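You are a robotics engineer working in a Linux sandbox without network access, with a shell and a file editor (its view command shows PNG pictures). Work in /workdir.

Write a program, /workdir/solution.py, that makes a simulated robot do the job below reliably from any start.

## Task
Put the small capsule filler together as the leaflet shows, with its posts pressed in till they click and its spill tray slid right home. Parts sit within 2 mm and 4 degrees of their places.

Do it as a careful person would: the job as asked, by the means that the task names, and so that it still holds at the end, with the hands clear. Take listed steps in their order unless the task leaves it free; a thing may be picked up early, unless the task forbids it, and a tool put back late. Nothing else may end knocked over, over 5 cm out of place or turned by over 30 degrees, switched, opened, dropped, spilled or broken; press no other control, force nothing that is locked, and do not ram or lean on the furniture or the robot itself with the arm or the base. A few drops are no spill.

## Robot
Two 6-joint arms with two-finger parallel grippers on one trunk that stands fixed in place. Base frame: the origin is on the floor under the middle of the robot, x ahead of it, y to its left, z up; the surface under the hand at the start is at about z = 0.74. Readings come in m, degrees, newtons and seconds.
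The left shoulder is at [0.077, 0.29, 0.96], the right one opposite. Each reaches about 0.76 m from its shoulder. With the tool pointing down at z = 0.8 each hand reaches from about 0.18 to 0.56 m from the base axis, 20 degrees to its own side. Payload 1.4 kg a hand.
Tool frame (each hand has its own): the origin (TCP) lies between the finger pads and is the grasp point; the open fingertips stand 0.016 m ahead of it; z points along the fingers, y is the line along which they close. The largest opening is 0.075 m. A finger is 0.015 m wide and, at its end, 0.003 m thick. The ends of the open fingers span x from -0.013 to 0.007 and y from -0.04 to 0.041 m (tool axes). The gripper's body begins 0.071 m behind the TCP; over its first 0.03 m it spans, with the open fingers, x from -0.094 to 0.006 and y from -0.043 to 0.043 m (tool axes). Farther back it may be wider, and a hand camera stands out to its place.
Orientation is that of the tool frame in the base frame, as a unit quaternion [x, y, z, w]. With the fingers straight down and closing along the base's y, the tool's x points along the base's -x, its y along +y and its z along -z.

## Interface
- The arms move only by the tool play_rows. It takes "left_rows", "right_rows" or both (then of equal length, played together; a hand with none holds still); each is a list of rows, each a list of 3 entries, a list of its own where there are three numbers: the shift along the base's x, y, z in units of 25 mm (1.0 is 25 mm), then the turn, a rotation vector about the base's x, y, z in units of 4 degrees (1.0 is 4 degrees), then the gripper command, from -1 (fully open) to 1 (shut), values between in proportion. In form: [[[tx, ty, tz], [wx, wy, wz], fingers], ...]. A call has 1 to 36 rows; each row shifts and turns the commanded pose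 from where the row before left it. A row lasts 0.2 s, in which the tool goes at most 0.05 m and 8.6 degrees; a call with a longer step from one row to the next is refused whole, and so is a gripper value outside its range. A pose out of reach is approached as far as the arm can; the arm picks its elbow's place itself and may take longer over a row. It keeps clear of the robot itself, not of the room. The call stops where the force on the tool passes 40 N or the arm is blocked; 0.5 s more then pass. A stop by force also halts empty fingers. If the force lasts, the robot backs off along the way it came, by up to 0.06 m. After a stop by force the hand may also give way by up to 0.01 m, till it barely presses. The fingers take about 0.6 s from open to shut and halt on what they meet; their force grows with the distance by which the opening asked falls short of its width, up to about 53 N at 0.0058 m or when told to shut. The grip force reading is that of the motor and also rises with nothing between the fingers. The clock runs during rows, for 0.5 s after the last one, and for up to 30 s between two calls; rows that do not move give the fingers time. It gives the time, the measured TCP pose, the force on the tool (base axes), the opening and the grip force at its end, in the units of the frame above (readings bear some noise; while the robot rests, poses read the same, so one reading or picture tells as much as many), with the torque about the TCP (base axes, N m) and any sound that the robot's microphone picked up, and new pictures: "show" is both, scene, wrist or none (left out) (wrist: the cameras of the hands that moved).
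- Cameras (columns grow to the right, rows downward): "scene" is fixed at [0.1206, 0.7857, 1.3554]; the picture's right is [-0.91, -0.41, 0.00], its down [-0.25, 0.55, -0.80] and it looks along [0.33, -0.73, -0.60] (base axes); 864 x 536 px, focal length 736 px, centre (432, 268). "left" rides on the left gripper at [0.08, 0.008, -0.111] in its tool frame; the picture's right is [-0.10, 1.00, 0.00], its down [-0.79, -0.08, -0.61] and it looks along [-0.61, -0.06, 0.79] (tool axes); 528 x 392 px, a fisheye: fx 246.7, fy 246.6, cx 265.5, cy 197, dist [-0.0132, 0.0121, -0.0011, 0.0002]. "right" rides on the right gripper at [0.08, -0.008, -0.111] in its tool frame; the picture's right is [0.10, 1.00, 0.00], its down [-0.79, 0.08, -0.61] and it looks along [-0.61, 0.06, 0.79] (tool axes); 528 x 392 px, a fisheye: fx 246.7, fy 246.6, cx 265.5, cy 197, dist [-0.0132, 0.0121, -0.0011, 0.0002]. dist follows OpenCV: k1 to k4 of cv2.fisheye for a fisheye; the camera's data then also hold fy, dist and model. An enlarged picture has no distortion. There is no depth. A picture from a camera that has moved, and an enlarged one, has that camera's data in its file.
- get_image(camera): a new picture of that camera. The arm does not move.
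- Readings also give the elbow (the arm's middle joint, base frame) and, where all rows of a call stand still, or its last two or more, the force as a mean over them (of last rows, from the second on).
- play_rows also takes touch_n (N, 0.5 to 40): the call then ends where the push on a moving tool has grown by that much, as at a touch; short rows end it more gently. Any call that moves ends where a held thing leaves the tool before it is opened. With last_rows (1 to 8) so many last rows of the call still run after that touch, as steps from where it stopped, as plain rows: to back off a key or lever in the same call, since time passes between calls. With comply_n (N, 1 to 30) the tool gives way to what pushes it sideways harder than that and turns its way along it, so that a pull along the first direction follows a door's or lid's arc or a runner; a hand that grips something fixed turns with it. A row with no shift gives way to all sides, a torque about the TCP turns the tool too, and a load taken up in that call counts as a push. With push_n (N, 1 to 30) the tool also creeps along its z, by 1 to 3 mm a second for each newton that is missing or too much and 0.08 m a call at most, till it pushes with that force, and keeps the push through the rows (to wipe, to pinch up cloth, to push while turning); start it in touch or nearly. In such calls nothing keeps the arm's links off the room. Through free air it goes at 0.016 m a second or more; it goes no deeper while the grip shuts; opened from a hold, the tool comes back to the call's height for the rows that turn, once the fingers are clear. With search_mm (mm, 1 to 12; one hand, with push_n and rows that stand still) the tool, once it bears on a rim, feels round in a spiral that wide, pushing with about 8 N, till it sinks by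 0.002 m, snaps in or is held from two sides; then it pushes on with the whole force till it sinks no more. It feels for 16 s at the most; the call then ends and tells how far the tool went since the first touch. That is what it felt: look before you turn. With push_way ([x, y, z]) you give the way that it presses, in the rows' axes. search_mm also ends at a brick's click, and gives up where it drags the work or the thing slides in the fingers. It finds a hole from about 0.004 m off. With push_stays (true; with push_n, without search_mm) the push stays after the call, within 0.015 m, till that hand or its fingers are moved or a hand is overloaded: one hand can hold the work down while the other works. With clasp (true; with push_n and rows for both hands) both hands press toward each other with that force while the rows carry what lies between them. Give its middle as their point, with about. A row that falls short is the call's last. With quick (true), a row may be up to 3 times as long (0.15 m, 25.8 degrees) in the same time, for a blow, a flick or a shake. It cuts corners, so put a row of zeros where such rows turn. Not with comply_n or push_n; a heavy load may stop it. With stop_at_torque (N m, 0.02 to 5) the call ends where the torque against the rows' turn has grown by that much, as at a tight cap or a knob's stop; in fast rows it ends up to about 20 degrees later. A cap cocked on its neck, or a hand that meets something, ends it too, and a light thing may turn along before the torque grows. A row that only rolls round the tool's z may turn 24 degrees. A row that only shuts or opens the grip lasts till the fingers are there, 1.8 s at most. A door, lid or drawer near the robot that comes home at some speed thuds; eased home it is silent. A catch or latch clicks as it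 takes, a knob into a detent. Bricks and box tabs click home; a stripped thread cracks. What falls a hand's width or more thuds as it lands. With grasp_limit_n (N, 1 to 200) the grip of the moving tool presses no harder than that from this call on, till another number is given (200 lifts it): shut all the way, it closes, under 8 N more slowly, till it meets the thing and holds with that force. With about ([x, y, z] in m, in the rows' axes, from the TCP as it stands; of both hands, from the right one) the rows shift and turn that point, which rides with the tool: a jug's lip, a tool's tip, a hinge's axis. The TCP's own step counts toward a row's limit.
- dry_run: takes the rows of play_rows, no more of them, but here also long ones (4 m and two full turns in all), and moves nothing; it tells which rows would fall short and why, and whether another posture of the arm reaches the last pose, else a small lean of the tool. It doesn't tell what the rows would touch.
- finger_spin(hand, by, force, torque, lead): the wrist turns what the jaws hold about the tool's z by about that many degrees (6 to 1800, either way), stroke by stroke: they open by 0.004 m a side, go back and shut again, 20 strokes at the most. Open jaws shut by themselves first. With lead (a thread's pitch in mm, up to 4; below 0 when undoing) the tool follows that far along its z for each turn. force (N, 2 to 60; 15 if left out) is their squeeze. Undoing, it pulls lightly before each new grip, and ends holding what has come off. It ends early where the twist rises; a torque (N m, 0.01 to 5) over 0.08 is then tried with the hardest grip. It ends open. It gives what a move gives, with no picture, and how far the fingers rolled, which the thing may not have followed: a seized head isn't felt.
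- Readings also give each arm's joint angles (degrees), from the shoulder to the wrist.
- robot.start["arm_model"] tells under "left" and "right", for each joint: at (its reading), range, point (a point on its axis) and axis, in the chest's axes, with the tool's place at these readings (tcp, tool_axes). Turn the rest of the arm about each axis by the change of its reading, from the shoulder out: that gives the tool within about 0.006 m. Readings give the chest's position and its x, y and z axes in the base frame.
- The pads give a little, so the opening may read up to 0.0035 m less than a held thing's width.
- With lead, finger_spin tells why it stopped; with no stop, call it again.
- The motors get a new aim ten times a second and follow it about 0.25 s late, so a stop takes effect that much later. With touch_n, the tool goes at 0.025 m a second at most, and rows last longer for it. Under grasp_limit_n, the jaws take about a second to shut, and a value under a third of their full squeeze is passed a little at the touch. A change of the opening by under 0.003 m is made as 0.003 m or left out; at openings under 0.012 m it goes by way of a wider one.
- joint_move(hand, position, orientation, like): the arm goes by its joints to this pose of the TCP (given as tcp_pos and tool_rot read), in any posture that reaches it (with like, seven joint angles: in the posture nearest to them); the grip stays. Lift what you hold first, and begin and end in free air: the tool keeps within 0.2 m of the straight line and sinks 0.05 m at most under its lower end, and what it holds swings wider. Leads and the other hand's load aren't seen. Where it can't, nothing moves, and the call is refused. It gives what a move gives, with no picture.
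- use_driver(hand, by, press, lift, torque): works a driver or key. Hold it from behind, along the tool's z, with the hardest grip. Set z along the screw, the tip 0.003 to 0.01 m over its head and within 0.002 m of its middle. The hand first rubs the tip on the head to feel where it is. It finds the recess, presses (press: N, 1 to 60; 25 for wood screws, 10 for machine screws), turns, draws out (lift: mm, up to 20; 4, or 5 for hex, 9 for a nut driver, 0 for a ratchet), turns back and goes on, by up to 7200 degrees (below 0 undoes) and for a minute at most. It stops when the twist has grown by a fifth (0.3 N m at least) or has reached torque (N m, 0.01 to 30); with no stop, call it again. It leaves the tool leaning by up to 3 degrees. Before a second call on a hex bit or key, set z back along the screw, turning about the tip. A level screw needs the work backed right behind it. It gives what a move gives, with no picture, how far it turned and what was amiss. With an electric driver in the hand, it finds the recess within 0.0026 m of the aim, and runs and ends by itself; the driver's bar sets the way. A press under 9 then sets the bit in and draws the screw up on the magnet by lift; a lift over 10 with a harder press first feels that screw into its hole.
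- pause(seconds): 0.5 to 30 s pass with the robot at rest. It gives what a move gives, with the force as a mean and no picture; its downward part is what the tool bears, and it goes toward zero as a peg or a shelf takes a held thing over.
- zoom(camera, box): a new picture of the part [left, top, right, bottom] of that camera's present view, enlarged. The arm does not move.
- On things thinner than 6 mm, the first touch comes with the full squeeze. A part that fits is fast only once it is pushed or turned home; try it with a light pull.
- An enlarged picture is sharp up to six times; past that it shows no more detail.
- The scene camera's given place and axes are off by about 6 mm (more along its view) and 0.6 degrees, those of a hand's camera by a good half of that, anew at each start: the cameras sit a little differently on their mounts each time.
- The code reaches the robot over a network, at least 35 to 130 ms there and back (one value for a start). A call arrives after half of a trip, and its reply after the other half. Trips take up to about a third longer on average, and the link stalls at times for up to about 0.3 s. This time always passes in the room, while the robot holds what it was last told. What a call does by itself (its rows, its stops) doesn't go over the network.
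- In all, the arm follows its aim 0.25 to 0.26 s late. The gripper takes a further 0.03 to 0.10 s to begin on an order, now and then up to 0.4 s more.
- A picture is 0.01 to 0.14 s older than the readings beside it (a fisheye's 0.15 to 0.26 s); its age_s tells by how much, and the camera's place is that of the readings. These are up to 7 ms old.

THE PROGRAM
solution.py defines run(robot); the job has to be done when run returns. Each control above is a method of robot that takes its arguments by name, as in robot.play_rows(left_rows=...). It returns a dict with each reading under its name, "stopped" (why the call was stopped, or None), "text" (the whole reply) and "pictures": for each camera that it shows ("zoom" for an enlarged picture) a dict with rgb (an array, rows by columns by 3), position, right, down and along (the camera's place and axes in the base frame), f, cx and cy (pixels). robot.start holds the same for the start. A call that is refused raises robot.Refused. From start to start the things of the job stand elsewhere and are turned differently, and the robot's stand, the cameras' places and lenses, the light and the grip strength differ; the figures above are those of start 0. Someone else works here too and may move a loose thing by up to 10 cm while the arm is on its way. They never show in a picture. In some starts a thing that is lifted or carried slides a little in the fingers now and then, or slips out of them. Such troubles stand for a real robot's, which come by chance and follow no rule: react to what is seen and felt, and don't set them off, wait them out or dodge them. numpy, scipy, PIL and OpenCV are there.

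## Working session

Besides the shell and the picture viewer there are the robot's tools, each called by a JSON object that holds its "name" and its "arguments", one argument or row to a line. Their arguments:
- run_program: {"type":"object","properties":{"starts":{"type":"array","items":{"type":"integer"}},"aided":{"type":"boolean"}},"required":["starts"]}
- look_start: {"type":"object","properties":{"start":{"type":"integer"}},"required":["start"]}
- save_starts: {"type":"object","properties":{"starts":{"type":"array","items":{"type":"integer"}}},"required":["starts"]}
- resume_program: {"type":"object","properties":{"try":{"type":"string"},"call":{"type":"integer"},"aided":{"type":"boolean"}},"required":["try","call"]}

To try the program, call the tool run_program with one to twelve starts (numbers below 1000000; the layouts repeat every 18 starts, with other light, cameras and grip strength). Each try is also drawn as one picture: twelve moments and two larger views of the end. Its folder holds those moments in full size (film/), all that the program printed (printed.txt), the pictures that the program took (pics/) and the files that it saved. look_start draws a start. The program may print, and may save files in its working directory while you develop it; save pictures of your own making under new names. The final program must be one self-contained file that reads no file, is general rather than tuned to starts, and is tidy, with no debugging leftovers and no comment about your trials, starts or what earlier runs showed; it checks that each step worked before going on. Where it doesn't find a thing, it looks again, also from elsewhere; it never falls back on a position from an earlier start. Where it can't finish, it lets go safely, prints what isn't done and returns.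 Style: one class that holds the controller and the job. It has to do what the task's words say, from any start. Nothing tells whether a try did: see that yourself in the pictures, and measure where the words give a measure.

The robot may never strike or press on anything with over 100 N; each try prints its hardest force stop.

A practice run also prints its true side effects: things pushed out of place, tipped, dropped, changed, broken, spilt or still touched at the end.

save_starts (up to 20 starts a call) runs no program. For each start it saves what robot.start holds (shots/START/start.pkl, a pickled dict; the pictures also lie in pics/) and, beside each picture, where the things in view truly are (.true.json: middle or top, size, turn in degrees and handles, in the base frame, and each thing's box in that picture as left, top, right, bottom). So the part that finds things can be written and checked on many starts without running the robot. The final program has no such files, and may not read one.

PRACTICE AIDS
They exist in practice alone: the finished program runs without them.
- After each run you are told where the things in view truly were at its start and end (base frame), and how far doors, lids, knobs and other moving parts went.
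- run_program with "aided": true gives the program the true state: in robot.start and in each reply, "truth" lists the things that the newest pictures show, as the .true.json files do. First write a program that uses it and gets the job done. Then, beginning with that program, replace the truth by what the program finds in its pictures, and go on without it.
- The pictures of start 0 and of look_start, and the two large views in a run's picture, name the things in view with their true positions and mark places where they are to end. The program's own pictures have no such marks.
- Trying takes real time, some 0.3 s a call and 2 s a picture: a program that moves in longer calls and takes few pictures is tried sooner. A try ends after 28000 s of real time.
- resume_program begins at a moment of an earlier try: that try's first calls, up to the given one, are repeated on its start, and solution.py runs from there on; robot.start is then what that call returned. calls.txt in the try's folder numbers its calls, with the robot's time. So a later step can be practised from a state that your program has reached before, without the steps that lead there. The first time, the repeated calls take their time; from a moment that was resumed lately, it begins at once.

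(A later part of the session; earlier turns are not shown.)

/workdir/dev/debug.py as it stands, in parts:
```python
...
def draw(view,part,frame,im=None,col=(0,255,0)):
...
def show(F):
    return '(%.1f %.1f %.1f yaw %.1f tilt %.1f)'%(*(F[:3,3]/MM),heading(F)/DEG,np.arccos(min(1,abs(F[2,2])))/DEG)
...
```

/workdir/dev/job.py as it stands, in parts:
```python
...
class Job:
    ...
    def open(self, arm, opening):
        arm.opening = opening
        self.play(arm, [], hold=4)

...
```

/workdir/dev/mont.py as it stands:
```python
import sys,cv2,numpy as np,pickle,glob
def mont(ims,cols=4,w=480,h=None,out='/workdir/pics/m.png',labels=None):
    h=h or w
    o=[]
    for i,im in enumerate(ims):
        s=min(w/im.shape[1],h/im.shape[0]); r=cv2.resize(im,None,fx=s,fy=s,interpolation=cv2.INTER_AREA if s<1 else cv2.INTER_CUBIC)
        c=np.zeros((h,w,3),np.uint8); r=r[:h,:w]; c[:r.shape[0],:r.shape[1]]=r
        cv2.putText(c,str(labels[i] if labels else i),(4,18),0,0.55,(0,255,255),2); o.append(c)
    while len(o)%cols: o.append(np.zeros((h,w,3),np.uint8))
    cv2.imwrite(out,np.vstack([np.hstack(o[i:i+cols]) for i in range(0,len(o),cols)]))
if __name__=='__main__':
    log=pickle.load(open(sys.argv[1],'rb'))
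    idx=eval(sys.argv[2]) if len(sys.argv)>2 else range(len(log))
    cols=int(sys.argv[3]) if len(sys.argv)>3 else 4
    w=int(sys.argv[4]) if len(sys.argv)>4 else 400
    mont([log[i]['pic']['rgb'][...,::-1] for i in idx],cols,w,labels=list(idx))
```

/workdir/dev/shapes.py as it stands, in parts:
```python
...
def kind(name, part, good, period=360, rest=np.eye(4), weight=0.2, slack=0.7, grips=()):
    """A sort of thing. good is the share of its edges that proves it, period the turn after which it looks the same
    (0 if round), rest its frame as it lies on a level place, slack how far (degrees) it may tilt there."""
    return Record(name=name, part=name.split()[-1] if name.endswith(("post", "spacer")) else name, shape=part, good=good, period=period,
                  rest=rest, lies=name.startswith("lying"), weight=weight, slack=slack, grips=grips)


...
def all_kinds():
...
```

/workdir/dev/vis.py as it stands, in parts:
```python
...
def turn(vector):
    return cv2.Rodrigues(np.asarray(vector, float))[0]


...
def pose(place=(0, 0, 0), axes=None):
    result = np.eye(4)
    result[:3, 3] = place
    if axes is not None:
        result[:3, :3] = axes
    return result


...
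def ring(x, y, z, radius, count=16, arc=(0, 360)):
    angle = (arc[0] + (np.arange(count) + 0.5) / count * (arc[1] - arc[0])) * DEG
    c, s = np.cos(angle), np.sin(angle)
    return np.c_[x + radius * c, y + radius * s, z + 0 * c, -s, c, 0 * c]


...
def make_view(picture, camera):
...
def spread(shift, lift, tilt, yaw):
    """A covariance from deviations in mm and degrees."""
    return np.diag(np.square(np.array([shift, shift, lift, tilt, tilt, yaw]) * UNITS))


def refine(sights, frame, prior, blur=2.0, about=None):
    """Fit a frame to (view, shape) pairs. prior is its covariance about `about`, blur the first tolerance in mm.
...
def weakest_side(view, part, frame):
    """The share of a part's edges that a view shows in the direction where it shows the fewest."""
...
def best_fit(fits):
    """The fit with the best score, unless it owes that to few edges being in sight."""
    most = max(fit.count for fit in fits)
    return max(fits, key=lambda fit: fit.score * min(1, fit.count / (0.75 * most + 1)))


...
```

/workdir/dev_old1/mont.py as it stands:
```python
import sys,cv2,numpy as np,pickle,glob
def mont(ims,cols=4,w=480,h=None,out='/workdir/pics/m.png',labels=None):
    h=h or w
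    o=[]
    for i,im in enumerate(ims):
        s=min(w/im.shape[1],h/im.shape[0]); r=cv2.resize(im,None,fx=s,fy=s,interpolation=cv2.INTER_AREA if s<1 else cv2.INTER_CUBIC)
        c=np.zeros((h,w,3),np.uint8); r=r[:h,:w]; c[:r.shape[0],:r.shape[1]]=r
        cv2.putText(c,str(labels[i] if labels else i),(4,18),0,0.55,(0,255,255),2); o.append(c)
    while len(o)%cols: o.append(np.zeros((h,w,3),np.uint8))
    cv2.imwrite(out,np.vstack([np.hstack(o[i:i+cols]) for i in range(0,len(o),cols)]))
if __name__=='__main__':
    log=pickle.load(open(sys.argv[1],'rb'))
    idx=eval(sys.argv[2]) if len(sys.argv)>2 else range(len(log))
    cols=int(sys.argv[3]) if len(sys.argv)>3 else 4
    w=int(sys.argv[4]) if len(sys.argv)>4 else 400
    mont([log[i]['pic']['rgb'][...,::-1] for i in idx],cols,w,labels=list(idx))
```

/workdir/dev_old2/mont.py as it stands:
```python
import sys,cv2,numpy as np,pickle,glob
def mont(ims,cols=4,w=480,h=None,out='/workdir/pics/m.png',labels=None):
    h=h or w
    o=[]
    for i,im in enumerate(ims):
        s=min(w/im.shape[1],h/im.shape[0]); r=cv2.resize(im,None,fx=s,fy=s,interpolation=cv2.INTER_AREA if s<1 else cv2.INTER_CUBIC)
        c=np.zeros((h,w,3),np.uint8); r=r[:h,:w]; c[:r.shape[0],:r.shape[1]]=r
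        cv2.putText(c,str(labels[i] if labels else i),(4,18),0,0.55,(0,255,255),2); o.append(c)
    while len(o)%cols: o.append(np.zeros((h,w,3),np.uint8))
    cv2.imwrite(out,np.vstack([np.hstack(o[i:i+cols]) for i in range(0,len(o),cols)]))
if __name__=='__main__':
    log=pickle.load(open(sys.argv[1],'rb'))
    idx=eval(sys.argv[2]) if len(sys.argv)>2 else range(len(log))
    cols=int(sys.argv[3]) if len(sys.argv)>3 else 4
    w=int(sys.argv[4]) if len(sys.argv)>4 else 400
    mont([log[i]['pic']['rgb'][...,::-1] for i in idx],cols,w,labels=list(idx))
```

```bash
cd /workdir; cat dev/shapes.py; cat dev/v.py
```

```text
from vis import *

# ---- the parts (mm, origin at the middle of the underside)

POST_PLACES = [(x, y) for y in (-16, 16) for x in (62, -62)]
BASE_TOP, PIN, COLLAR, POST_LENGTH, SPACER_LENGTH = 16, 10, 3, 67, 18
POST_TOP = BASE_TOP - PIN + POST_LENGTH
TAMPER_PINS, TAMPER_CORNERS = 10, np.array([(x, y, 0) for x in (-42, 42) for y in (-12, 12)]) * MM
TRAY_RIM, BASE_RIDGES = (133.5, 138.5), ((51, 30), (76, 40))
SOCKET_PLACES, SOCKET_ROW = (-84, -28, 28, 84), 85
FINGERTIP = 13.2


def lattice(xs, ys, z):
    return [(x, y, z) for x in xs for y in ys]


def base_shape():
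    lip = [(47.5, -24.3, 22.2), (54.2, -24.3, 22.2), (54.2, 30.8, 22.2), (47.5, 30.8, 22.2), (47.5, -24.3, 22.2)]
    edges = [outline(76, 40, z, 6.3) for z in (1.9, 15)]
    edges += [ring(x, y, BASE_TOP, 5, 20) for x, y in POST_PLACES]
    edges += [mirrored(path(lip)), mirrored(line((54.2, -24.3, BASE_TOP), (54.2, 30.8, BASE_TOP)))]
    edges += [line((-47.5, y, z), (47.5, y, z)) for y in (28.6, 30.8) for z in (BASE_TOP, 19.5)]
    solids = [prism(outline(76, 40, 0, 6.3), 1.9, 15), block((-47.5, 47.5), (28.6, 30.8), (15, 19.5))]
    for side in (1, -1):
        solids += [block((side * x, side * 54.2), (-24.3, 30.8), (z, 22.2)) for x, z in ((47.5, 19.5), (51, 15))]
    return shape(edges, solids, colour="grey", spots=lattice((-70, -35, 0, 35, 70), (-34, 0, 34), BASE_TOP))


def spill_shape():
    edges = [outline(45.9, 28, 7.5), outline(43.5, 25.6, 7.5), outline(43.5, 25.6, 2.7),
             line((-45.9, 28, 0), (45.9, 28, 0)), mirrored(line((11, -28, 0), (45.9, -28, 0))),
             mirrored(line((45.9, -28, 2.5), (45.9, 28, 2.5)))]
    for z in (0, 2.5):
        edges += [mirrored(path([(45.9, -28, z), (50, -28, z), (50, 24, z), (47, 28, z)])),
                  mirrored(line((11, -28, z), (11, -41.5, z)))]
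    edges += [outline(10.75, 5.85, z, 1, -48, 1.5) for z in (0.7, 17.3)]
    edges += [mirrored(line((10.75, y, 2.6), (10.75, y, 17), 1.5)) for y in (-42.15, -53.85)]
    solids = [hull([(side * x, y, z) for side in (1, -1) for x, y in ((50, -28), (50, 24), (47, 28)) for z in (0, 2.5)]),
              block((-11, 11), (-42, -27), (0, 2.5)), block((-10.75, 10.75), (-53.85, -42.15), (0.7, 17.3))]
    for side in (1, -1):
        solids += [block((-45.9, 45.9), (side * 25.6, side * 28), (1, 7.5)), block((side * 43.5, side * 45.9), (-28, 28), (1, 7.5))]
    return shape(edges, solids, colour="orange", spots=lattice((-35, 0, 35), (-18, 18), 5) + lattice((-6, 6), (-35, -42, -49), 5))


def plate_shape(thickness, colour):
    edges = [outline(72.95, 26.85, z, 5.1) for z in (0.5, thickness - 0.6)]
    edges += [ring(x, y, thickness - 0.6, 4.5, 16) for x, y in POST_PLACES]
    edges += [ring(12 * i - 42, 12 * j, thickness - 0.4, 3.8, 8) for i in range(8) for j in (-1, 0, 1)]
    spots = lattice((-45, -15, 15, 45), (-21, 21), thickness) + lattice((-62, 62), (0,), thickness)
    return shape(edges, [prism(outline(72.95, 26.85, 0, 5.1), 0.5, thickness - 0.6)], colour=colour, spots=spots)


def tamper_shape():
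    edges = [outline(49, 18.85, z, step=2) for z in (TAMPER_PINS + 0.2, 14.1)] + [outline(29.3, 6.35, 34, 2, step=4)]
    solids = [block((-49, 49), (-18.85, 18.85), (TAMPER_PINS + 0.2, 14.1)), block((-29.3, 29.3), (-6.35, 6.35), (14, 34))]
    tamper = shape(edges, solids, colour="black", spots=lattice((-42, -15, 15, 42), (-13, 0, 13), 14))
    tamper.points = np.vstack([tamper.points, TAMPER_CORNERS])
    return tamper


def spacer_shape():
    rims = [ring(0, 0, z, radius, 24) for radius in (7, 4.4) for z in (0.5, SPACER_LENGTH - 0.5)]
    return shape(rims, [prism(rims[0], 0.5, SPACER_LENGTH - 0.5)], [(0, 0, 0.5, SPACER_LENGTH - 0.5, 7)], "white", ring(0, 0, SPACER_LENGTH, 5.7, 8))


def lying_spacer_shape():
    """From the side a spacer shows its bevels, and its colour along the line where its x is up."""
    top = SPACER_LENGTH
    rims = [ring(0, 0, z, radius, 24) for z, radius in ((0, 6.5), (0.5, 7), (top - 0.5, 7), (top, 6.5))]
    bore = [ring(0, 0, z, 4.9, 24) for z in (0, top)]
    return shape(rims + bore, [hull(np.vstack(rims)[:, :3])], [(0, 0, 0.5, top - 0.5, 7)], "white", [(7, 0, z) for z in (3, 7, 11, 15)])


def post_shape():
    shoulder, neck = PIN + COLLAR, POST_LENGTH - 4
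    edges = [ring(0, 0, z, 6, 24) for z in (PIN, shoulder)] + [ring(0, 0, POST_LENGTH, 2.15, 12), ring(0, 0, 1, 4, 16)]
    solids = [cylinder(4, shoulder, neck), cylinder(6, PIN, shoulder), cylinder(4, 1, PIN)]
    return shape(edges, solids, [(0, 0, shoulder, neck, 4), (0, 0, 1, PIN, 4)], spots=ring(0, 0, shoulder, 5, 8))


def socket_shape():
    return shape([ring(0, 0, z, 10, 24) for z in (0, PIN)], [cylinder(10, 0, PIN)], [(0, 0, 0, PIN, 10)], spots=[(0, 0, PIN)])


def tray_shape(colour):
    edges = [outline(135, 140, 0, 10, step=6), outline(135, 140, 8, 10, step=6), outline(132, 137, 8, 8, step=6)]
    spots = lattice((-120, 120), (-100, -50, 0, 50, 100), 8) + lattice((-60, 0, 60), (-125, 125), 8)
    rims = [block(*sides, (0, 8)) for s in (1, -1) for sides in (((s * 132, s * 135), (-135, 135)), ((-130, 130), (s * 137, s * 140)))]
    return shape(edges, [block((-132, 132), (-137, 137), (0, 4))] + rims, colour=colour, spots=spots)


def leaflet_shape():
    """The room that is left to the leaflet, which leans back behind the two trays."""
    corners = [(x + back, y, z) for x, y in ((-28, 250), (28, -220)) for back, z in ((0, 0), (150, 260), (200, 0))]
    return shape([path(corners, 50)], [hull(corners)])


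def finger_shape(gap):
    """Both fingers and the gripper's body in the tool's frame, at an opening in mm."""
    levels = [(FINGERTIP, 7, -5.3, 0, 2.7), (FINGERTIP - 27, 6.7, -29, 0.65, 7.6), (FINGERTIP - 66, 6, -80, 3.3, 24.1)]
    edges, solids = [], [block((-94, 9), (-65, 65), (-100, FINGERTIP - 66))]
    for side in (1, -1):
        tip, knee, root = ([(x, side * (gap / 2 + y), z) for x, y in ((front, inner), (front, outer), (back, outer), (back, inner))]
                           for z, front, back, inner, outer in levels)
        edges += [path([tip[1], knee[1], root[1]], 1.5), line(tip[3], knee[3], 1.5), line(tip[0], tip[1], 0.6), line(tip[0], tip[3], 1.5)]
        solids += [hull(tip + knee), hull(knee + root)]
    return shape(edges, solids, spots=[(7, 0, FINGERTIP)])


def hand_shape(gap):
    """The fingers, the gripper's body and the camera, for keeping them clear of things."""
    hand = finger_shape(gap)
    hand.solids[0] = block((-94, 9), (-62, 62), (-105, -66))
    hand.solids.append(block((70, 106), (-22, 22), (-140, -104)))
    hand.points = np.vstack([hand.points] + [solid.corners for solid in hand.solids])
    return hand


def kind(name, part, good, period=360, rest=np.eye(4), weight=0.2, slack=0.7, grips=()):
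    """A sort of thing. good is the share of its edges that proves it, period the turn after which it looks the same
    (0 if round), rest its frame as it lies on a level place, slack how far (degrees) it may tilt there."""
    return Record(name=name, part=name.split()[-1] if name.endswith(("post", "spacer")) else name, shape=part, good=good, period=period,
                  rest=rest, lies=name.startswith("lying"), weight=weight, slack=slack, grips=grips)


def grips(place, width, opening, headings, leans, easiest=8, tip=0, cost=0):
    """Ways to take a thing, with the fingertips down to a place (mm, on the level that it rests on)."""
    return [Record(place=np.array(place) * MM, width=width, opening=opening, heading=yaw, lean=lean,
                   tip=tip * np.cos(yaw * DEG), cost=cost + abs(lean - easiest) / 20) for yaw in headings for lean in leans]


def all_kinds():
    round_about, both_ways = (0, 30, -30, 60, -60, 90, -90), (0, 180)
    leans, steep = (-8, 0, 8, 16, 24, 32), (-32, -22, 0, 15, 30, 42)
    plate_grips = grips((0, 0, 1.5), 54, 68, both_ways, leans, 4)
    post_grips = grips((0, 0, 44), 8, 22, round_about, (6, 13, 20, 28), 13)
    kinds = [
        kind("post tray", tray_shape("blue"), 0.4, 180),
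        kind("plate tray", tray_shape("grey"), 0.4, 180),
        kind("leaflet", leaflet_shape(), 1),
        kind("socket", socket_shape(), 0.5, 0),
        kind("base", base_shape(), 0.4, weight=5, grips=grips((0, -4.5, 5.6), 72, 75, both_ways, leans, tip=8)),
        kind("spill tray", spill_shape(), 0.45, slack=2,
             grips=grips((0, -48, 5), 21.5, 36, (90, -90), leans) + grips((0, -48, 6), 12, 24, both_ways, leans)),
        kind("racked post", joined(socket_shape(), post_shape(), (0, 0, 0)), 0.36, 0, slack=1, grips=post_grips),
        kind("post", post_shape(), 0.36, 0, slack=2, grips=post_grips),
        kind("standing post", post_shape(), 0.54, 0, grips=post_grips),
        kind("lying post", post_shape(), 0.36, 360,
             pose((44 * MM, 0, 6.5 * MM), turn((0, -92.3 * DEG, 0))), grips=grips((0, 0, 1), 8, 24, both_ways, steep)),
        kind("spacer", spacer_shape(), 0.47, 0,
             grips=[grip for height in (7, 11) for grip in grips((0, 0, height), 14, 28, round_about, (4, 13, 22, 32), 13, cost=(height - 7) / 3)]),
        kind("lying spacer", lying_spacer_shape(), 0.46, 180,
             pose((9 * MM, 0, 7 * MM), turn((0, -90 * DEG, 0))),
             grips=grips((0, 0, 1.5), 14, 28, both_ways, steep) + grips((0, 0, 4), 14, 24, both_ways, steep, cost=1.5)
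             + grips((0, 0, 2), 18, 32, (90, -90), leans, cost=1)),
        kind("blue plate", plate_shape(9, "blue"), 0.48, 180, weight=0.7, slack=1.5, grips=plate_grips),
        kind("yellow plate", plate_shape(9, "yellow"), 0.48, 180, weight=0.7, slack=1.5, grips=plate_grips),
        kind("red plate", plate_shape(12, "red"), 0.48, 180, weight=0.9, slack=1.5, grips=plate_grips),
        kind("tamper", tamper_shape(), 0.5, 180, weight=0.5, slack=4, grips=grips((0, 0, 19), 13, 30, both_ways, leans)),
    ]
    return {each.name: each for each in kinds}
import sys,glob,cv2
sys.path.insert(0,'/workdir/dev')
from mont import mont
# v.py "glob" "idx" cols w
ims=[];lab=[]
for d in sorted(glob.glob('/workdir/runs/'+sys.argv[1])):
    for i in eval(sys.argv[2]):
        im=cv2.imread('%s/dbg/%03d.jpg'%(d,i))
        if im is not None: ims.append(im);lab.append('%s:%d'%(d.split('start')[1],i) if '*' in sys.argv[1] else i)
cols=int(sys.argv[3]) if len(sys.argv)>3 else 4
mont(ims,cols,int(sys.argv[4]) if len(sys.argv)>4 else min(528,1980//cols),labels=lab)
```

```bash
cd /workdir; python3 dev/v.py "055_start14" "[70,73,74,110,111,114]" 3 440; sed -n '/^\[250\]/,$p' runs/055_start14/log.txt | cut -c1-150 | grep -vE "post +f|trim" | awk '$4!="post" || $5>0.4' | head -70
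```

```text
[250] #114 racked post 0.48 0.48 0.43 0.32 0.24 (558.6 141.9 744.3 yaw 0.7 tilt 1.1) 156 f430 x-52..582 y-206..506
[250] #115 standing post 0.55 0.55 0.54 0.41 0.41 (559.1 141.5 744.1 yaw 0.1 tilt 0.5) 118 f430 x-52..582 y-206..506
[254] #120 racked post 0.42 0.41 0.38 0.33 0.26 (552.2 143.7 742.9 yaw 1.6 tilt 2.0) 157 f435 x-51..584 y-209..509
[254] #121 standing post 0.41 0.41 0.34 0.34 0.33 (551.0 143.5 744.1 yaw 0.2 tilt 1.3) 122 f435 x-51..584 y-209..509
[270] #144 racked post 0.44 0.28 0.27 0.27 0.25 (548.4 147.5 742.3 yaw 5.6 tilt 1.9) 157 f450 x-75..607 y-323..516
[270] #145 standing post 0.44 0.36 0.36 0.33 0.32 (553.9 145.6 744.2 yaw 0.1 tilt 1.2) 118 f450 x-75..607 y-323..516
[285] #167 lying post 0.41 0.37 0.32 (481.7 -181.6 751.9 yaw 9.7 tilt 89.8) 136 f430 x-49..577 y-194..510
[287] relay inf [inf, np.float64(15.883868284710069)]
[287] grip lying post 15.88 180 30
[289] #171 lying post 0.57 (548.1 -161.0 752.0 yaw 115.3 tilt 89.7) 124 f1019 x72..457 y5..528
[291] #172 lying post 0.41 (550.2 -158.2 752.3 yaw -68.7 tilt 86.2) 119 f1323 x90..441 y6..531
[293] at grip [-1.11 -0.63 -1.99  0.1   0.74 -0.2 ]
[294] gap 3.2 8
[310] #190 lying post 0.52 0.42 (481.1 -188.5 757.1 yaw 19.4 tilt 82.1) 99 f425 x-51..579 y-177..491
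[312] #191 racked post 0.43 0.43 0.42 0.42 0.27 (730.2 -259.0 743.7 yaw 0.2 tilt 1.5) 146 f430 x-54..580 y-198..494
[312] #192 standing post 0.52 0.52 0.52 0.51 0.33 (729.7 -258.8 743.9 yaw -0.3 tilt 1.1) 115 f430 x-54..580 y-198..494
[322] #205 lying post 0.42 0.38 (558.9 -162.9 751.9 yaw 9.2 tilt 89.8) 127 f430 x-43..573 y-176..511
[330] #215 racked post 0.51 0.50 0.32 0.26 0.19 (404.3 -79.7 743.6 yaw -0.1 tilt 1.2) 90 f437 x-45..572 y-189..524
[330] #216 standing post 0.48 0.25 0.15 0.15 0.14 (401.7 -81.2 744.0 yaw 0.0 tilt 0.9) 73 f437 x-45..572 y-189..524
[341] #231 standing post 0.43 0.35 0.34 0.34 0.33 (364.5 -52.5 743.9 yaw -0.0 tilt 0.2) 61 f438 x-43..573 y-192..522
[343] #234 standing post 0.50 0.39 0.35 0.35 0.28 (552.1 146.4 743.2 yaw -0.0 tilt 1.4) 118 f448 x-64..594 y-275..518
[357] TROUBLE the post was not found
[374] relay inf [inf, np.float64(13.531463463677166)]
[374] grip lying post 13.53 180 30
[376] #275 lying post 0.52 (478.9 -192.4 752.2 yaw 18.7 tilt 84.2) 125 f1012 x75..455 y4..529
[376] grip lying post 16.18 180 30
[378] #276 lying post 0.41 (478.8 -193.9 749.4 yaw 24.3 tilt 87.8) 124 f1015 x74..455 y3..531
[383] at grip [-0.59 -1.39  0.69  0.01 -0.05 -0.12]
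[384] gap 3.2 8
[390] #283 lying post 0.42 0.37 (489.5 -186.3 752.5 yaw 12.6 tilt 85.4) 136 f432 x-54..581 y-211..513
[396] #289 lying post 0.52 0.38 (582.8 -248.9 753.1 yaw 110.5 tilt 86.5) 113 f434 x-43..568 y-179..526
[398] #292 lying post 0.44 0.36 (581.8 -240.9 751.4 yaw 108.5 tilt 85.1) 136 f423 x-32..558 y-87..478
[400] #295 lying post 0.45 (560.8 -198.1 752.1 yaw -68.9 tilt 86.8) 129 f418 x-47..575 y-160..490
[412] #317 standing post 0.56 0.23 0.21 0.16 (378.3 -92.2 758.0 yaw -0.0 tilt 0.4) 40 f503 x16..513 y-19..527
[412] #318 lying post 0.44 (389.0 -96.2 764.4 yaw 35.4 tilt 88.8) 137 f503 x16..513 y-19..527
[417] #325 lying post 0.52 0.30 (402.9 -94.4 766.4 yaw -55.6 tilt 82.6) 100 f438 x-52..587 y-222..510
[420] #328 lying post 0.53 0.42 0.40 (459.8 -36.8 746.4 yaw -146.4 tilt 87.1) 108 f432 x-53..577 y-197..514
[434] #352 lying post 0.46 (362.2 -240.8 752.0 yaw 21.1 tilt 89.5) 119 f430 x-39..566 y-165..526
[444] #363 standing post 0.54 0.52 0.48 0.47 0.40 (388.4 -408.7 744.2 yaw -0.0 tilt 0.5) 68 f435 x-40..568 y-170..528
[455] TROUBLE the post was not found
[466] relay inf [inf, np.float64(14.263987570695516)]
[466] grip lying post 14.26 180 42
[470] #393 lying post 0.49 (575.8 -226.2 750.2 yaw 111.0 tilt 86.3) 115 f1726 x23..503 y2..527
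[473] at grip [-1.68 -1.1  -1.38  0.96 -6.4  -0.3 ]
[474] gap 0.0 8
[485] relay inf [inf, np.float64(16.38280031212661)]
[485] grip lying post 16.38 180 42
[487] #406 lying post 0.46 (496.7 -171.5 744.6 yaw -146.0 tilt 84.7) 107 f1187 x25..506 y8..531
[487] grip lying post 16.77 0 30
[489] grip lying post 13.07 0 30
[491] grip lying post 15.27 180 42
[507] #427 lying post 0.43 0.42 (546.9 -221.2 753.9 yaw 125.2 tilt 88.0) 80 f430 x-47..575 y-183..509
[509] #430 lying post 0.58 (398.8 -99.4 772.2 yaw 129.2 tilt 88.7) 120 f437 x-50..577 y-203..512
[516] #439 lying post 0.48 0.35 (419.0 -74.5 764.5 yaw 34.8 tilt 86.7) 130 f438 x-53..586 y-226..509
[527] #454 lying post 0.49 0.29 0.28 0.28 (435.6 17.2 771.7 yaw -53.7 tilt 87.2) 110 f428 x-50..578 y-183..495
[539] relay inf [inf, np.float64(16.61088069024595)]
[539] grip lying post 16.61 0 -22
[541] #473 lying post 0.42 (342.2 -249.4 751.7 yaw -148.8 tilt 89.7) 116 f948 x137..393 y3..528
[541] grip lying post 21.19 0 -22
[547] relay inf [inf, np.float64(27.776082571534847)]
[547] TROUBLE there is no way to take the lying post
[556] #487 lying post 0.42 0.36 0.28 0.28 (224.0 -377.6 747.1 yaw 1.1 tilt 89.7) 134 f442 x-59..577 y-227..528
[562] #495 standing post 0.47 0.17 0.16 0.15 0.13 (391.9 -86.5 743.9 yaw -0.8 tilt 1.6) 88 f437 x-44..572 y-192..523
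[564] #499 lying post 0.51 0.35 (391.2 -90.9 771.6 yaw 128.2 tilt 87.8) 94 f498 x23..506 y-5..528
[566] #501 standing post 0.43 0.26 0.23 0.19 0.19 (313.1 -296.5 744.1 yaw -8.1 tilt 1.2) 112 f435 x-44..573 y-191..524
[566] #502 lying post 0.43 0.41 (290.8 -349.0 746.2 yaw 109.2 tilt 87.8) 131 f435 x-44..573 y-191..524
[572] #508 lying post 0.50 0.45 (322.8 -262.1 758.0 yaw -152.7 tilt 75.4) 132 f435 x-44..570 y-181..524
[574] #510 standing post 0.43 0.30 0.09 0.09 (191.8 -464.0 741.7 yaw 0.2 tilt 1.0) 116 f495 x20..511 y-11..529
[577] #513 standing post 0.42 0.39 0.37 0.27 0.23 (477.5 1.8 762.3 yaw 0.6 tilt 1.0) 115 f438 x-53..584 y-226..508
[577] #514 lying post 0.54 0.36 0.27 (419.1 -74.9 764.2 yaw 34.8 tilt 86.8) 130 f438 x-53..584 y-226..508
```

View /workdir/pics/m.png

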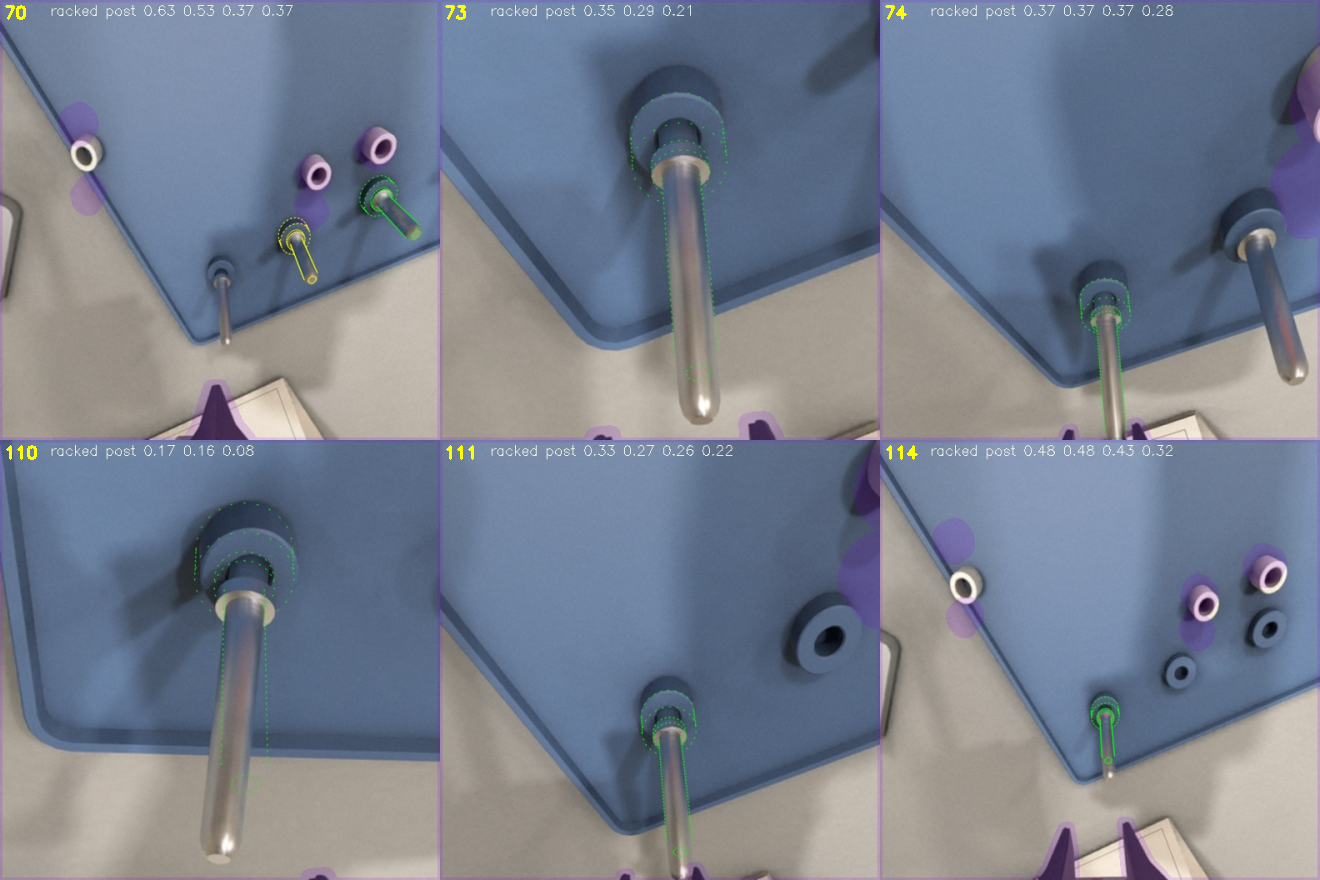

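```bash
cd /workdir/runs; grep -l "slipped" */printed.txt */log.txt 2>/dev/null | while read f; do echo "$f: $(grep -h 'slipped' $f | cut -c1-90 | sort | uniq -c | tr '\n' ';')"; done; ls -d */ | wc -l; grep -n "def grip_pose" -A14 ../dev/arms.py; grep -n "^def refine" -A48 ../dev/vis.py; grep -n "^def spread" -A6 ../dev/vis.py; grep -n "^def search" -A45 ../dev/vis.py;  grep -n "^def weakest_side" -A16 ../dev/vis.py
```

```text
049_start105/printed.txt:       1 Trying again: the spacer slipped out of the fingers;
046_start42/log.txt:       1 [511] TROUBLE the blue plate slipped out of the fingers;
142
21:def grip_pose(grip, stance):
22-    """The tool's frame for a grip on a thing that rests at a stance."""
23-    tool = pose((0, 0, 0), pointing(grip.heading, grip.lean, grip.tip))
24-    tips = np.array([(x, y * grip.width / 2, FINGERTIP) for x in (7, -5) for y in (1, -1)]) * MM
25-    tool[:3, 3] = grip.place - np.r_[carry(tool, PINCH)[:2], carry(tool, tips)[:, 2].min()]
26-    return stance @ tool
27-
28-
29-def read_pose(reply, side):
30-    return pose(reply[side + "_tcp_pos"], Rotation.from_quat(reply[side + "_tool_rot"]).as_matrix())
31-
32-
33-def make_arm(start, side):
34-    model, chest = start["arm_model"][side], np.array(start["chest position"])
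35-    home = pose(model["tcp"] + chest, Rotation.from_matrix(np.transpose(model["tool_axes"])).as_matrix())
288:def refine(sights, frame, prior, blur=2.0, about=None):
289-    """Fit a frame to (view, shape) pairs. prior is its covariance about `about`, blur the first tolerance in mm.
290-
291-    The result holds the frame, the share of edges found, their count and the fit's information matrix."""
292-    about = frame if about is None else about
293-    prior_weight = np.linalg.inv(prior)
294-    seen = [(view, edges_seen(part, frame, view)) for view, part in sights]
295-    result = Record(frame=frame, score=0.0, count=0, info=np.zeros((6, 6)))
296-    for width in (blur, 0.7 * blur, 0.45 * blur, 0.3 * blur, 0.2, 0.15):
297-        data = []
298-        for view, edges in seen:
299-            pixels, normals, jacobian = in_picture(view, frame, edges)
300-            keep = is_clear(view, pixels)
301-            if keep.sum() >= 10:
302-                sigma = max(0.7, max(width, 0.15) * MM * np.median(np.linalg.norm(jacobian[keep, :3], axis=1)))
303-                data.append((jacobian[keep], sigma) + edge_peaks(view, pixels[keep], normals[keep], int(3 * sigma + 2)))
304-        if not data:
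305-            return Record(frame=frame, score=0.0, count=0, info=np.zeros((6, 6)))
306-        step, offset = np.zeros(6), difference(frame, about)
307-        for _ in range(4):
308-            info, gradient, found, count = np.zeros((6, 6)), np.zeros(6), 0.0, 0
309-            for jacobian, sigma, places, strength in data:
310-                belief = strength * np.exp(-0.5 * ((places - (jacobian @ step)[:, None]) / sigma) ** 2)
311-                total = belief.sum(1)
312-                weight = total / (total + 0.15) / (2 * sigma) ** 2
313-                info += jacobian.T @ (jacobian * weight[:, None])
314-                gradient += jacobian.T @ (weight * (belief * places).sum(1) / (total + 1e-12))
315-                found += belief.max(1).sum()
316-                count += len(total)
317-            step = np.linalg.solve(info + prior_weight, gradient - prior_weight @ offset)
318-        frame = nudge(frame, step)
319-        result = Record(frame=frame, score=found / count, count=count, info=info)
320-    return result
321-
322-
323-def edge_layers(view, corner, cell, size):
324-    """How near each cell of a level grid lies to an edge of the picture, for eight directions."""
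325-    dx, dy = (cv2.Sobel(view.tone, cv2.CV_32F, *order) / 4 for order in ((1, 0), (0, 1)))
326-    xx, yy, xy = (cv2.GaussianBlur((a * b) @ np.ones(3, np.float32), (0, 0), 0.7) for a, b in ((dx, dx), (dy, dy), (dx, dy)))
327-    angle = 0.5 * np.arctan2(2 * xy, xx - yy)
328-    power = np.hypot(xx - yy, 2 * xy)
329-    columns, rows = np.meshgrid(*(np.arange(n, dtype=np.float32) for n in power.shape[::-1]))
330-    sides = [cv2.remap(power, columns + s * np.cos(angle), rows + s * np.sin(angle), cv2.INTER_LINEAR) for s in (1, -1)]
331-    crest = (power >= np.maximum(*sides)) & (power > 0.2 * view.floor ** 2) & (view.clear > 0)
332-    pixels = np.c_[columns[crest], rows[crest]]
333-    here = on_plane(view, pixels, corner[2])
334-    way = on_plane(view, pixels + np.c_[-np.sin(angle[crest]), np.cos(angle[crest])], corner[2]) - here
335-    weight = power[crest] / (power[crest] + view.floor ** 2) * np.linalg.norm(way, axis=1) / cell
336-    cells = np.round((here - corner)[:, :2] / cell).astype(int)
283:def spread(shift, lift, tilt, yaw):
284-    """A covariance from deviations in mm and degrees."""
285-    return np.diag(np.square(np.array([shift, shift, lift, tilt, tilt, yaw]) * UNITS))
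286-
287-
288-def refine(sights, frame, prior, blur=2.0, about=None):
289-    """Fit a frame to (view, shape) pairs. prior is its covariance about `about`, blur the first tolerance in mm.
417:def search(view, part, frame, reach, yaws, prior, cell=1.5, tries=3, enough=0.0):
418-    """Fits of a part, best first, from level shifts within reach (mm) at each of the yaws (degrees).
419-
420-    If none has enough of a score, the part is also tried propped up."""
421-    height = np.median(carry(frame, part.spots)[:, 2])
422-    middle = on_plane(view, project(view, np.r_[frame[:2, 3], height]), height)
423-    patterns = []
424-    for yaw in yaws:
425-        turned = nudge(frame, np.r_[0, 0, 0, UP * yaw * DEG])
426-        edges = edges_seen(part, turned, view)
427-        if len(edges) < 10:
428-            return [Record(frame=frame, score=0.0, count=0)]
429-        edges = edges[::len(edges) // 200 + 1]
430-        here, ahead, spots = (on_plane(view, project(view, carry(turned, points)), height) - middle
431-                              for points in (edges[:, :3], edges[:, :3] + MM * edges[:, 3:], part.spots))
432-        layer = np.round(np.arctan2(*(ahead - here)[:, 1::-1].T) / (np.pi / 8)).astype(int) % 8
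433-        patterns.append((turned, layer, *(np.round(points[:, :2] / (cell * MM)).astype(int) for points in (here, spots))))
434-    steps = int(reach / cell)
435-    border = min(400, max(np.abs(np.vstack(pattern[2:])).max() for pattern in patterns) + 8)
436-    grid = (middle - np.array([1, 1, 0]) * (steps + border) * cell * MM, cell * MM, 2 * (steps + border) + 1)
437-    layers = edge_layers(view, *grid)
438-    tints = colour_layer(view, *grid, part.colour) if part.colour else np.ones_like(layers[0])
439-    guesses, span = [], 2 * steps + 1
440-    for turned, layer, cells, spots in patterns:
441-        cells, spots = (np.clip(points + border, 0, 2 * border) for points in (cells, spots))
442-        tint = sum(tints[i:i + span, j:j + span] for i, j in spots) / len(spots)
443-        scores = sum(layers[k][i:i + span, j:j + span] for k, (i, j) in zip(layer, cells)) / len(layer) * np.minimum(0.1 + 1.5 * tint, 1)
444-        for _ in range(tries):
445-            i, j = np.unravel_index(scores.argmax(), scores.shape)
446-            guesses.append((scores[i, j], tint[i, j], nudge(turned, np.array([i - steps, j - steps, 0, 0, 0, 0]) * cell * MM)))
447-            scores[max(0, i - 2):i + 3, max(0, j - 2):j + 3] = -1
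448-
449-    def fitted(guess, tint, prior):
450-        rough = refine([(view, part)], guess, prior, max(cell, size_of(part)[1] / 17))
451-        fit = best_fit([refine([(view, part)], start, prior, cell, guess) for start in (guess, rough.frame)])
452-        fit.score *= min(0.4 + 1.5 * tint, 1) * min(1, fit.count / (0.4 * len(edges_seen(part, fit.frame, view)) + 1))
453-        return fit
454-
455-    guesses = sorted(guesses, key=lambda guess: -guess[0])[:tries]
456-    fits = [fitted(guess, tint, prior) for _, tint, guess in guesses]
457-    if max(fit.score for fit in fits) < enough:
458-        for k, (_, tint, guess) in enumerate(guesses[:3]):
459-            other = max((fitted(start, tint, spread(8, 4, 4, 5)) for start in propped(view, part, guess)), key=lambda fit: fit.score)
460-            fits[k] = other if other.score > fits[k].score + 0.06 else fits[k]
461-    return sorted(fits, key=lambda fit: -fit.score)
391:def weakest_side(view, part, frame):
392-    """The share of a part's edges that a view shows in the direction where it shows the fewest."""
393-    pixels, normals, _ = in_picture(view, frame, edges_seen(part, frame, view))
394-    keep = is_clear(view, pixels)
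395-    if keep.sum() < 10:
396-        return 0.0
397-    places, strength = edge_peaks(view, pixels[keep], normals[keep], 4)
398-    weights = (normals[keep] @ ring(0, 0, 0, 1, 8, (0, 180))[:, :2].T) ** 4
399-    return ((strength * np.exp(-places ** 2 / 1.5)).max(1) @ weights / weights.sum(0)).min()
400-
401-
402-def best_fit(fits):
403-    """The fit with the best score, unless it owes that to few edges being in sight."""
404-    most = max(fit.count for fit in fits)
405-    return max(fits, key=lambda fit: fit.score * min(1, fit.count / (0.75 * most + 1)))
406-
407-
```

```bash
cd /workdir/dev; cat t26.py; grep -n "^def circle" -A5 vis.py; grep -n "^def make_view" -A22 vis.py; grep -n "^def propped" -A10 vis.py; cat ed.py; cat stage.py c.sh; grep -n "saved" ../runs/055_start14/log.txt
```

```text
from t24 import *
from mont import mont
import json,vis
def pic(f):
    d=json.load(open(f[:-4]+'.json')); d['rgb']=cv2.imread(f)[...,::-1].copy()
    return make_view(d,camera_frame(d))
d='/workdir/runs/049_start110'
calls=[l.split() for l in open(d+'/calls.txt')]; z=[int(c[0]) for c in calls if c[-1]=='zoom']
P=dict(zip(z,sorted(glob.glob(d+'/pics/*zoom.png'),key=lambda p:int(os.path.basename(p).split('_')[0]))))
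if __name__=='__main__':
  ims=[];lab=[]
  for n in (269,271,274,276,293,298,300,303,305,315,320,322):
    v=pic(P[n]); c=on_plane(v,np.array(v.rgb.shape[1::-1])/2,0.748); reach=120 if v.f<700 and n in(269,271,305) else 30
    S=streaks(v,c,reach,3); im=v.rgb[...,::-1].copy()
    for s,p,y in S:
        if s>0.2:
            a=project(v,p+np.outer((-.0315,.0315),turn(UP*y)[:,0])).astype(int); cv2.line(im,tuple(a[0].tolist()),tuple(a[1].tolist()),(0,0,255),1)
    ims.append(im);lab.append('%d '%n+' '.join('%.2f'%s[0] for s in S))
  mont(ims,6,300,labels=lab)
87:def circle(centre, radius):
88-    """Level points round a place (m) at a radius (mm)."""
89-    return centre + ring(0, 0, 0, radius)[:, :3] * MM
90-
91-
92-def path(corners, step=2.5):
207:def make_view(picture, camera):
208-    rgb = picture["rgb"]
209-    tone = cv2.GaussianBlur(np.log(rgb.astype(np.float32) + 25), (0, 0), 0.9)
210-    grain = float(np.median(np.linalg.norm(tone[:, 2:] - tone[:, :-2], axis=2)))
211-    clear = np.zeros(rgb.shape[:2], np.uint8)
212-    clear[3:-3, 3:-3] = 1
213-    return Record(rgb=rgb, tone=tone, floor=3 * max(grain, 0.004) + 0.02, f=picture["f"], camera=camera, clear=clear,
214-                  centre=np.array([picture["cx"], picture["cy"]]) - 0.5, screens=[])
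215-
216-
217-def zoom_box(lens, points):
218-    """The box of a fisheye picture whose enlargement shows some points, given in the camera's frame."""
219-    flat = (points[:, :2] / np.maximum(points[:, 2:], 1e-3)).clip(-2, 2)
220-    grid = np.stack(np.meshgrid(*np.linspace(flat.min(0), flat.max(0), 5).T), -1)
221-    pixels = (lens["cx"], lens["cy"]) + lens["f"] * np.arctan(np.linalg.norm(grid, axis=-1, keepdims=True)) * unit(grid)
222-    low, high = np.array([pixels[:, 0, 0].max(), pixels[0, :, 1].max()]), np.array([pixels[:, -1, 0].min(), pixels[-1, :, 1].min()])
223-    middle, half = (low + high) / 2, np.maximum((high - low) / 2, 20)
224-    return [int(value) for value in np.clip(np.r_[middle - half, middle + half], (0, 0, 40, 40), (488, 352, 528, 392))]
225-
226-
227-def project(view, points):
228-    local = carry(inverse(view.camera), points)
229-    return view.f * local[..., :2] / np.maximum(local[..., 2:], 1e-3) + view.centre
408:def propped(view, part, frame):
409-    """Frames that look much like a level one from a view, but have all or one side of the part up on something."""
410-    middle = pose(carry(frame, size_of(part)[0]))
411-    ray = (view.camera - middle)[:3, 3] / (view.camera - middle)[2, 3] * MM
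412-    tilts = [sense * np.cross(axis, UP) * 10 * MM / length for axis, length in zip(frame[:3, :3].T, np.ptp(part.points, axis=0))
413-             for sense in (1, -1) if abs(axis[2]) < 0.5 and length > 30 * MM]
414-    return [pose(10 * ray) @ frame] + [nudge(middle, np.r_[5 * ray, tilt]) @ inverse(middle) @ frame for tilt in tilts]
415-
416-
417-def search(view, part, frame, reach, yaws, prior, cell=1.5, tries=3, enough=0.0):
418-    """Fits of a part, best first, from level shifts within reach (mm) at each of the yaws (degrees).
def sub(path,a,b,n=1):
    s=open(path).read(); assert s.count(a)>=1,(path,a[:60]); assert n==0 or s.count(a)==n,(s.count(a),a[:60]); open(path,'w').write(s.replace(a,b))
def between(path,a,b,new):
    s=open(path).read(); i=s.index(a); j=s.index(b,i+1); open(path,'w').write(s[:i]+new+s[j:])
V,S,A,J,D=('/workdir/dev/%s.py'%n for n in('vis','shapes','arms','job','debug'))
import sys; sys.path.insert(0,'/workdir/dev')
from debug import *
def shift_base(s,d):
    old=s.base.frame.copy(); keep=s.base_places
    s.base_places=lambda:[(0,pose(np.array(d)*MM)@old)]
    s.place_base(); s.log('staged base at',show(s.base.frame)); del s.base_places
    s.base.frame=old; s.site=old; s.park(*s.arms)
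def stand_post(s,step,d,z=TRAY_FLOOR):
    s.update_base(); arm=step.arm; s.fetch(step); s.watch_held(arm)
    p=s.tool(arm)@arm.held.grip; place=np.r_[p[:2,3]+np.array(d)*MM,z]
    s.put_down(arm,[(0,flat_pose(*place,y*DEG)) for y in range(0,360,30)])
    s.forget(s.things[-1]); step.dropped=True; s.last_seen['post']=np.r_[(place+s.base.frame[:3,3])[:2]/2,TRAY_FLOOR]
    s.log('staged',{(tuple(t['centre']),t['tilt']) for t in s.robot.get_image(camera='left').get('truth') if 'guide post' in t['name']})
def rim(s):
    arm=s.right; t=s.known('plate tray')[0]
    for z in (5,1):
        g=grips((0,0,z),4,24,(0,),(8,))[0]; side=np.sign(t.frame[1,0])
        st=t.frame@pose((side*133.5*MM,0,0)); st=st@flat_pose(0,0,0,np.pi/2); 
        if st[0,0]<0: st=st@flat_pose(0,0,0,np.pi)
        tool=grip_pose(g,st); arm.opening=24; s.travel(arm,raised(tool,25)); s.move(arm,tool,pace=5); s.open(arm,0); s.log('rim gap',z,arm.gap,difference(s.tool(arm),tool)/UNITS); s.open(arm,24); s.rise(arm)
@guard
def run(robot):
    CASE
#!/bin/bash
python3 - "$1" <<'P'
import sys; open('/workdir/solution.py','w').write(open('/workdir/dev/stage.py').read().replace('CASE',sys.argv[1]))
P
63:[78] saved survey
77:[95] saved step0
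133:[145] saved step1
183:[190] saved step2
215:[216] saved step3
249:[244] saved step4
```

```bash
cd /workdir/dev; cat t24.py | head -30; cat > t27.py <<'E'
from debug import *
from mont import mont
K=all_kinds()
def load(run,k):
    d=pickle.load(open('/workdir/runs/%s/dbg/%03d.pkl'%(run,k),'rb'))
    v=make_view(dict(rgb=d['rgb'],f=d['f'],cx=d['centre'][0]+.5,cy=d['centre'][1]+.5),d['camera']); v.clear=np.unpackbits(d['clear'])[:v.clear.size].reshape(v.clear.shape); return v,d
S=pickle.load(open('/workdir/runs/055_start14/step4.state','rb'))
socks=[t.frame[:3,3] for t in S['things'] if t.kind.name=='socket']; print(np.array(socks)/MM)
part=K['standing post'].shape
ims=[];lab=[]
for k in (70,73,74,77,110,111,114,120,144):
    v,d=load('055_start14',k); out=[]
    for sock in socks:
        t=time.time()
        starts=[pose(sock+UP*PIN*MM,turn(axis*tilt*DEG/MM))@pose(-5*MM*UP) for axis in ring(0,0,0,1,8)[:,:3]*MM for tilt in(9,19)]
        fit=best_fit([refine([(v,part)],s,spread(4,2,5,1),3) for s in starts])
        if fit.count>20: out.append((fit,weakest_side(v,part,fit.frame)))
    print(k,[('%.2f %.2f'%(f.score,w),show(f.frame),f.count) for f,w in out],'%.1f'%(time.time()-t))
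    im=None
    for f,_ in out: im=draw(v,part,f.frame,im)
    ims.append(im);lab.append(str(k))
mont(ims,3,440,labels=lab)
E
python3 t27.py
```

```text
from debug import *
import glob,re
K=all_kinds()
def load(p):
    d=pickle.load(open(p,'rb'))
    v=make_view(dict(rgb=d['rgb'],f=d['f'],cx=d['centre'][0]+.5,cy=d['centre'][1]+.5),d['camera'])
    v.clear=np.unpackbits(d['clear'])[:v.clear.size].reshape(v.clear.shape)
    return v,d
if __name__=='__main__':
  for lg in sorted(glob.glob('/workdir/runs/03[4-9]_start*/log.txt')):
    for l in open(lg):
        m=re.search(r'#(\d+) lying spacer ([\d.]+).* f(\d+) x',l)
        if m and float(m[2])>0.42 and (int(m[3])>600 or '039' in lg or 'start35' in lg):
            p=lg[:-7]+'dbg/%03d.pkl'%int(m[1])
            if not os.path.exists(p): continue
            v,d=load(p)
            print(lg.split('/')[3],m[1],m[2],'f',m[3],'weak %.2f'%weakest_side(v,K['lying spacer'].shape,d['frame']),show(d['frame']))
[[551.87 144.91 744.  ]
 [548.67 200.82 744.  ]
 [545.47 256.73 744.  ]
 [542.27 312.64 744.  ]]
70 [('0.51 0.49', '(548.0 144.7 748.9 yaw 0.5 tilt 13.9)', 122), ('0.56 0.52', '(549.0 200.7 749.0 yaw -0.2 tilt 20.3)', 110), ('0.66 0.53', '(543.3 255.3 749.0 yaw -0.3 tilt 2.1)', 117)] 0.0
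73 [('0.48 0.35', '(548.4 146.1 747.4 yaw 0.4 tilt 16.5)', 128)] 0.0
74 [('0.50 0.39', '(549.0 142.5 747.8 yaw 0.5 tilt 15.3)', 105), ('0.47 0.32', '(550.7 200.3 744.9 yaw 0.3 tilt 8.3)', 124)] 0.0
77 [('0.15 0.09', '(553.4 145.5 748.9 yaw 1.2 tilt 19.6)', 58), ('0.48 0.31', '(547.9 201.8 748.5 yaw 0.4 tilt 6.3)', 116)] 0.0
110 [('0.47 0.27', '(549.9 146.7 745.9 yaw 0.8 tilt 15.6)', 128)] 0.0
111 [('0.47 0.48', '(549.0 145.0 747.1 yaw 0.6 tilt 15.9)', 110), ('0.13 0.08', '(544.2 201.1 749.4 yaw 0.4 tilt 12.3)', 96)] 0.0
114 [('0.60 0.59', '(555.0 142.9 749.6 yaw 0.5 tilt 6.7)', 121), ('0.35 0.07', '(546.5 196.9 748.8 yaw 0.2 tilt 16.1)', 109), ('0.32 0.17', '(546.5 260.2 749.3 yaw -1.8 tilt 25.7)', 113)] 0.0
120 [('0.47 0.50', '(546.7 145.1 748.2 yaw 0.9 tilt 9.2)', 125), ('0.19 0.17', '(545.2 201.3 748.9 yaw 2.9 tilt 21.9)', 127), ('0.20 0.17', '(544.0 257.1 748.8 yaw -0.1 tilt 5.6)', 96)] 0.0
144 [('0.50 0.45', '(554.4 145.5 749.3 yaw -0.3 tilt 16.9)', 110), ('0.27 0.25', '(544.8 200.2 748.6 yaw -1.3 tilt 18.5)', 111), ('0.32 0.21', '(544.1 256.2 747.5 yaw -2.3 tilt 23.0)', 110)] 0.0
```

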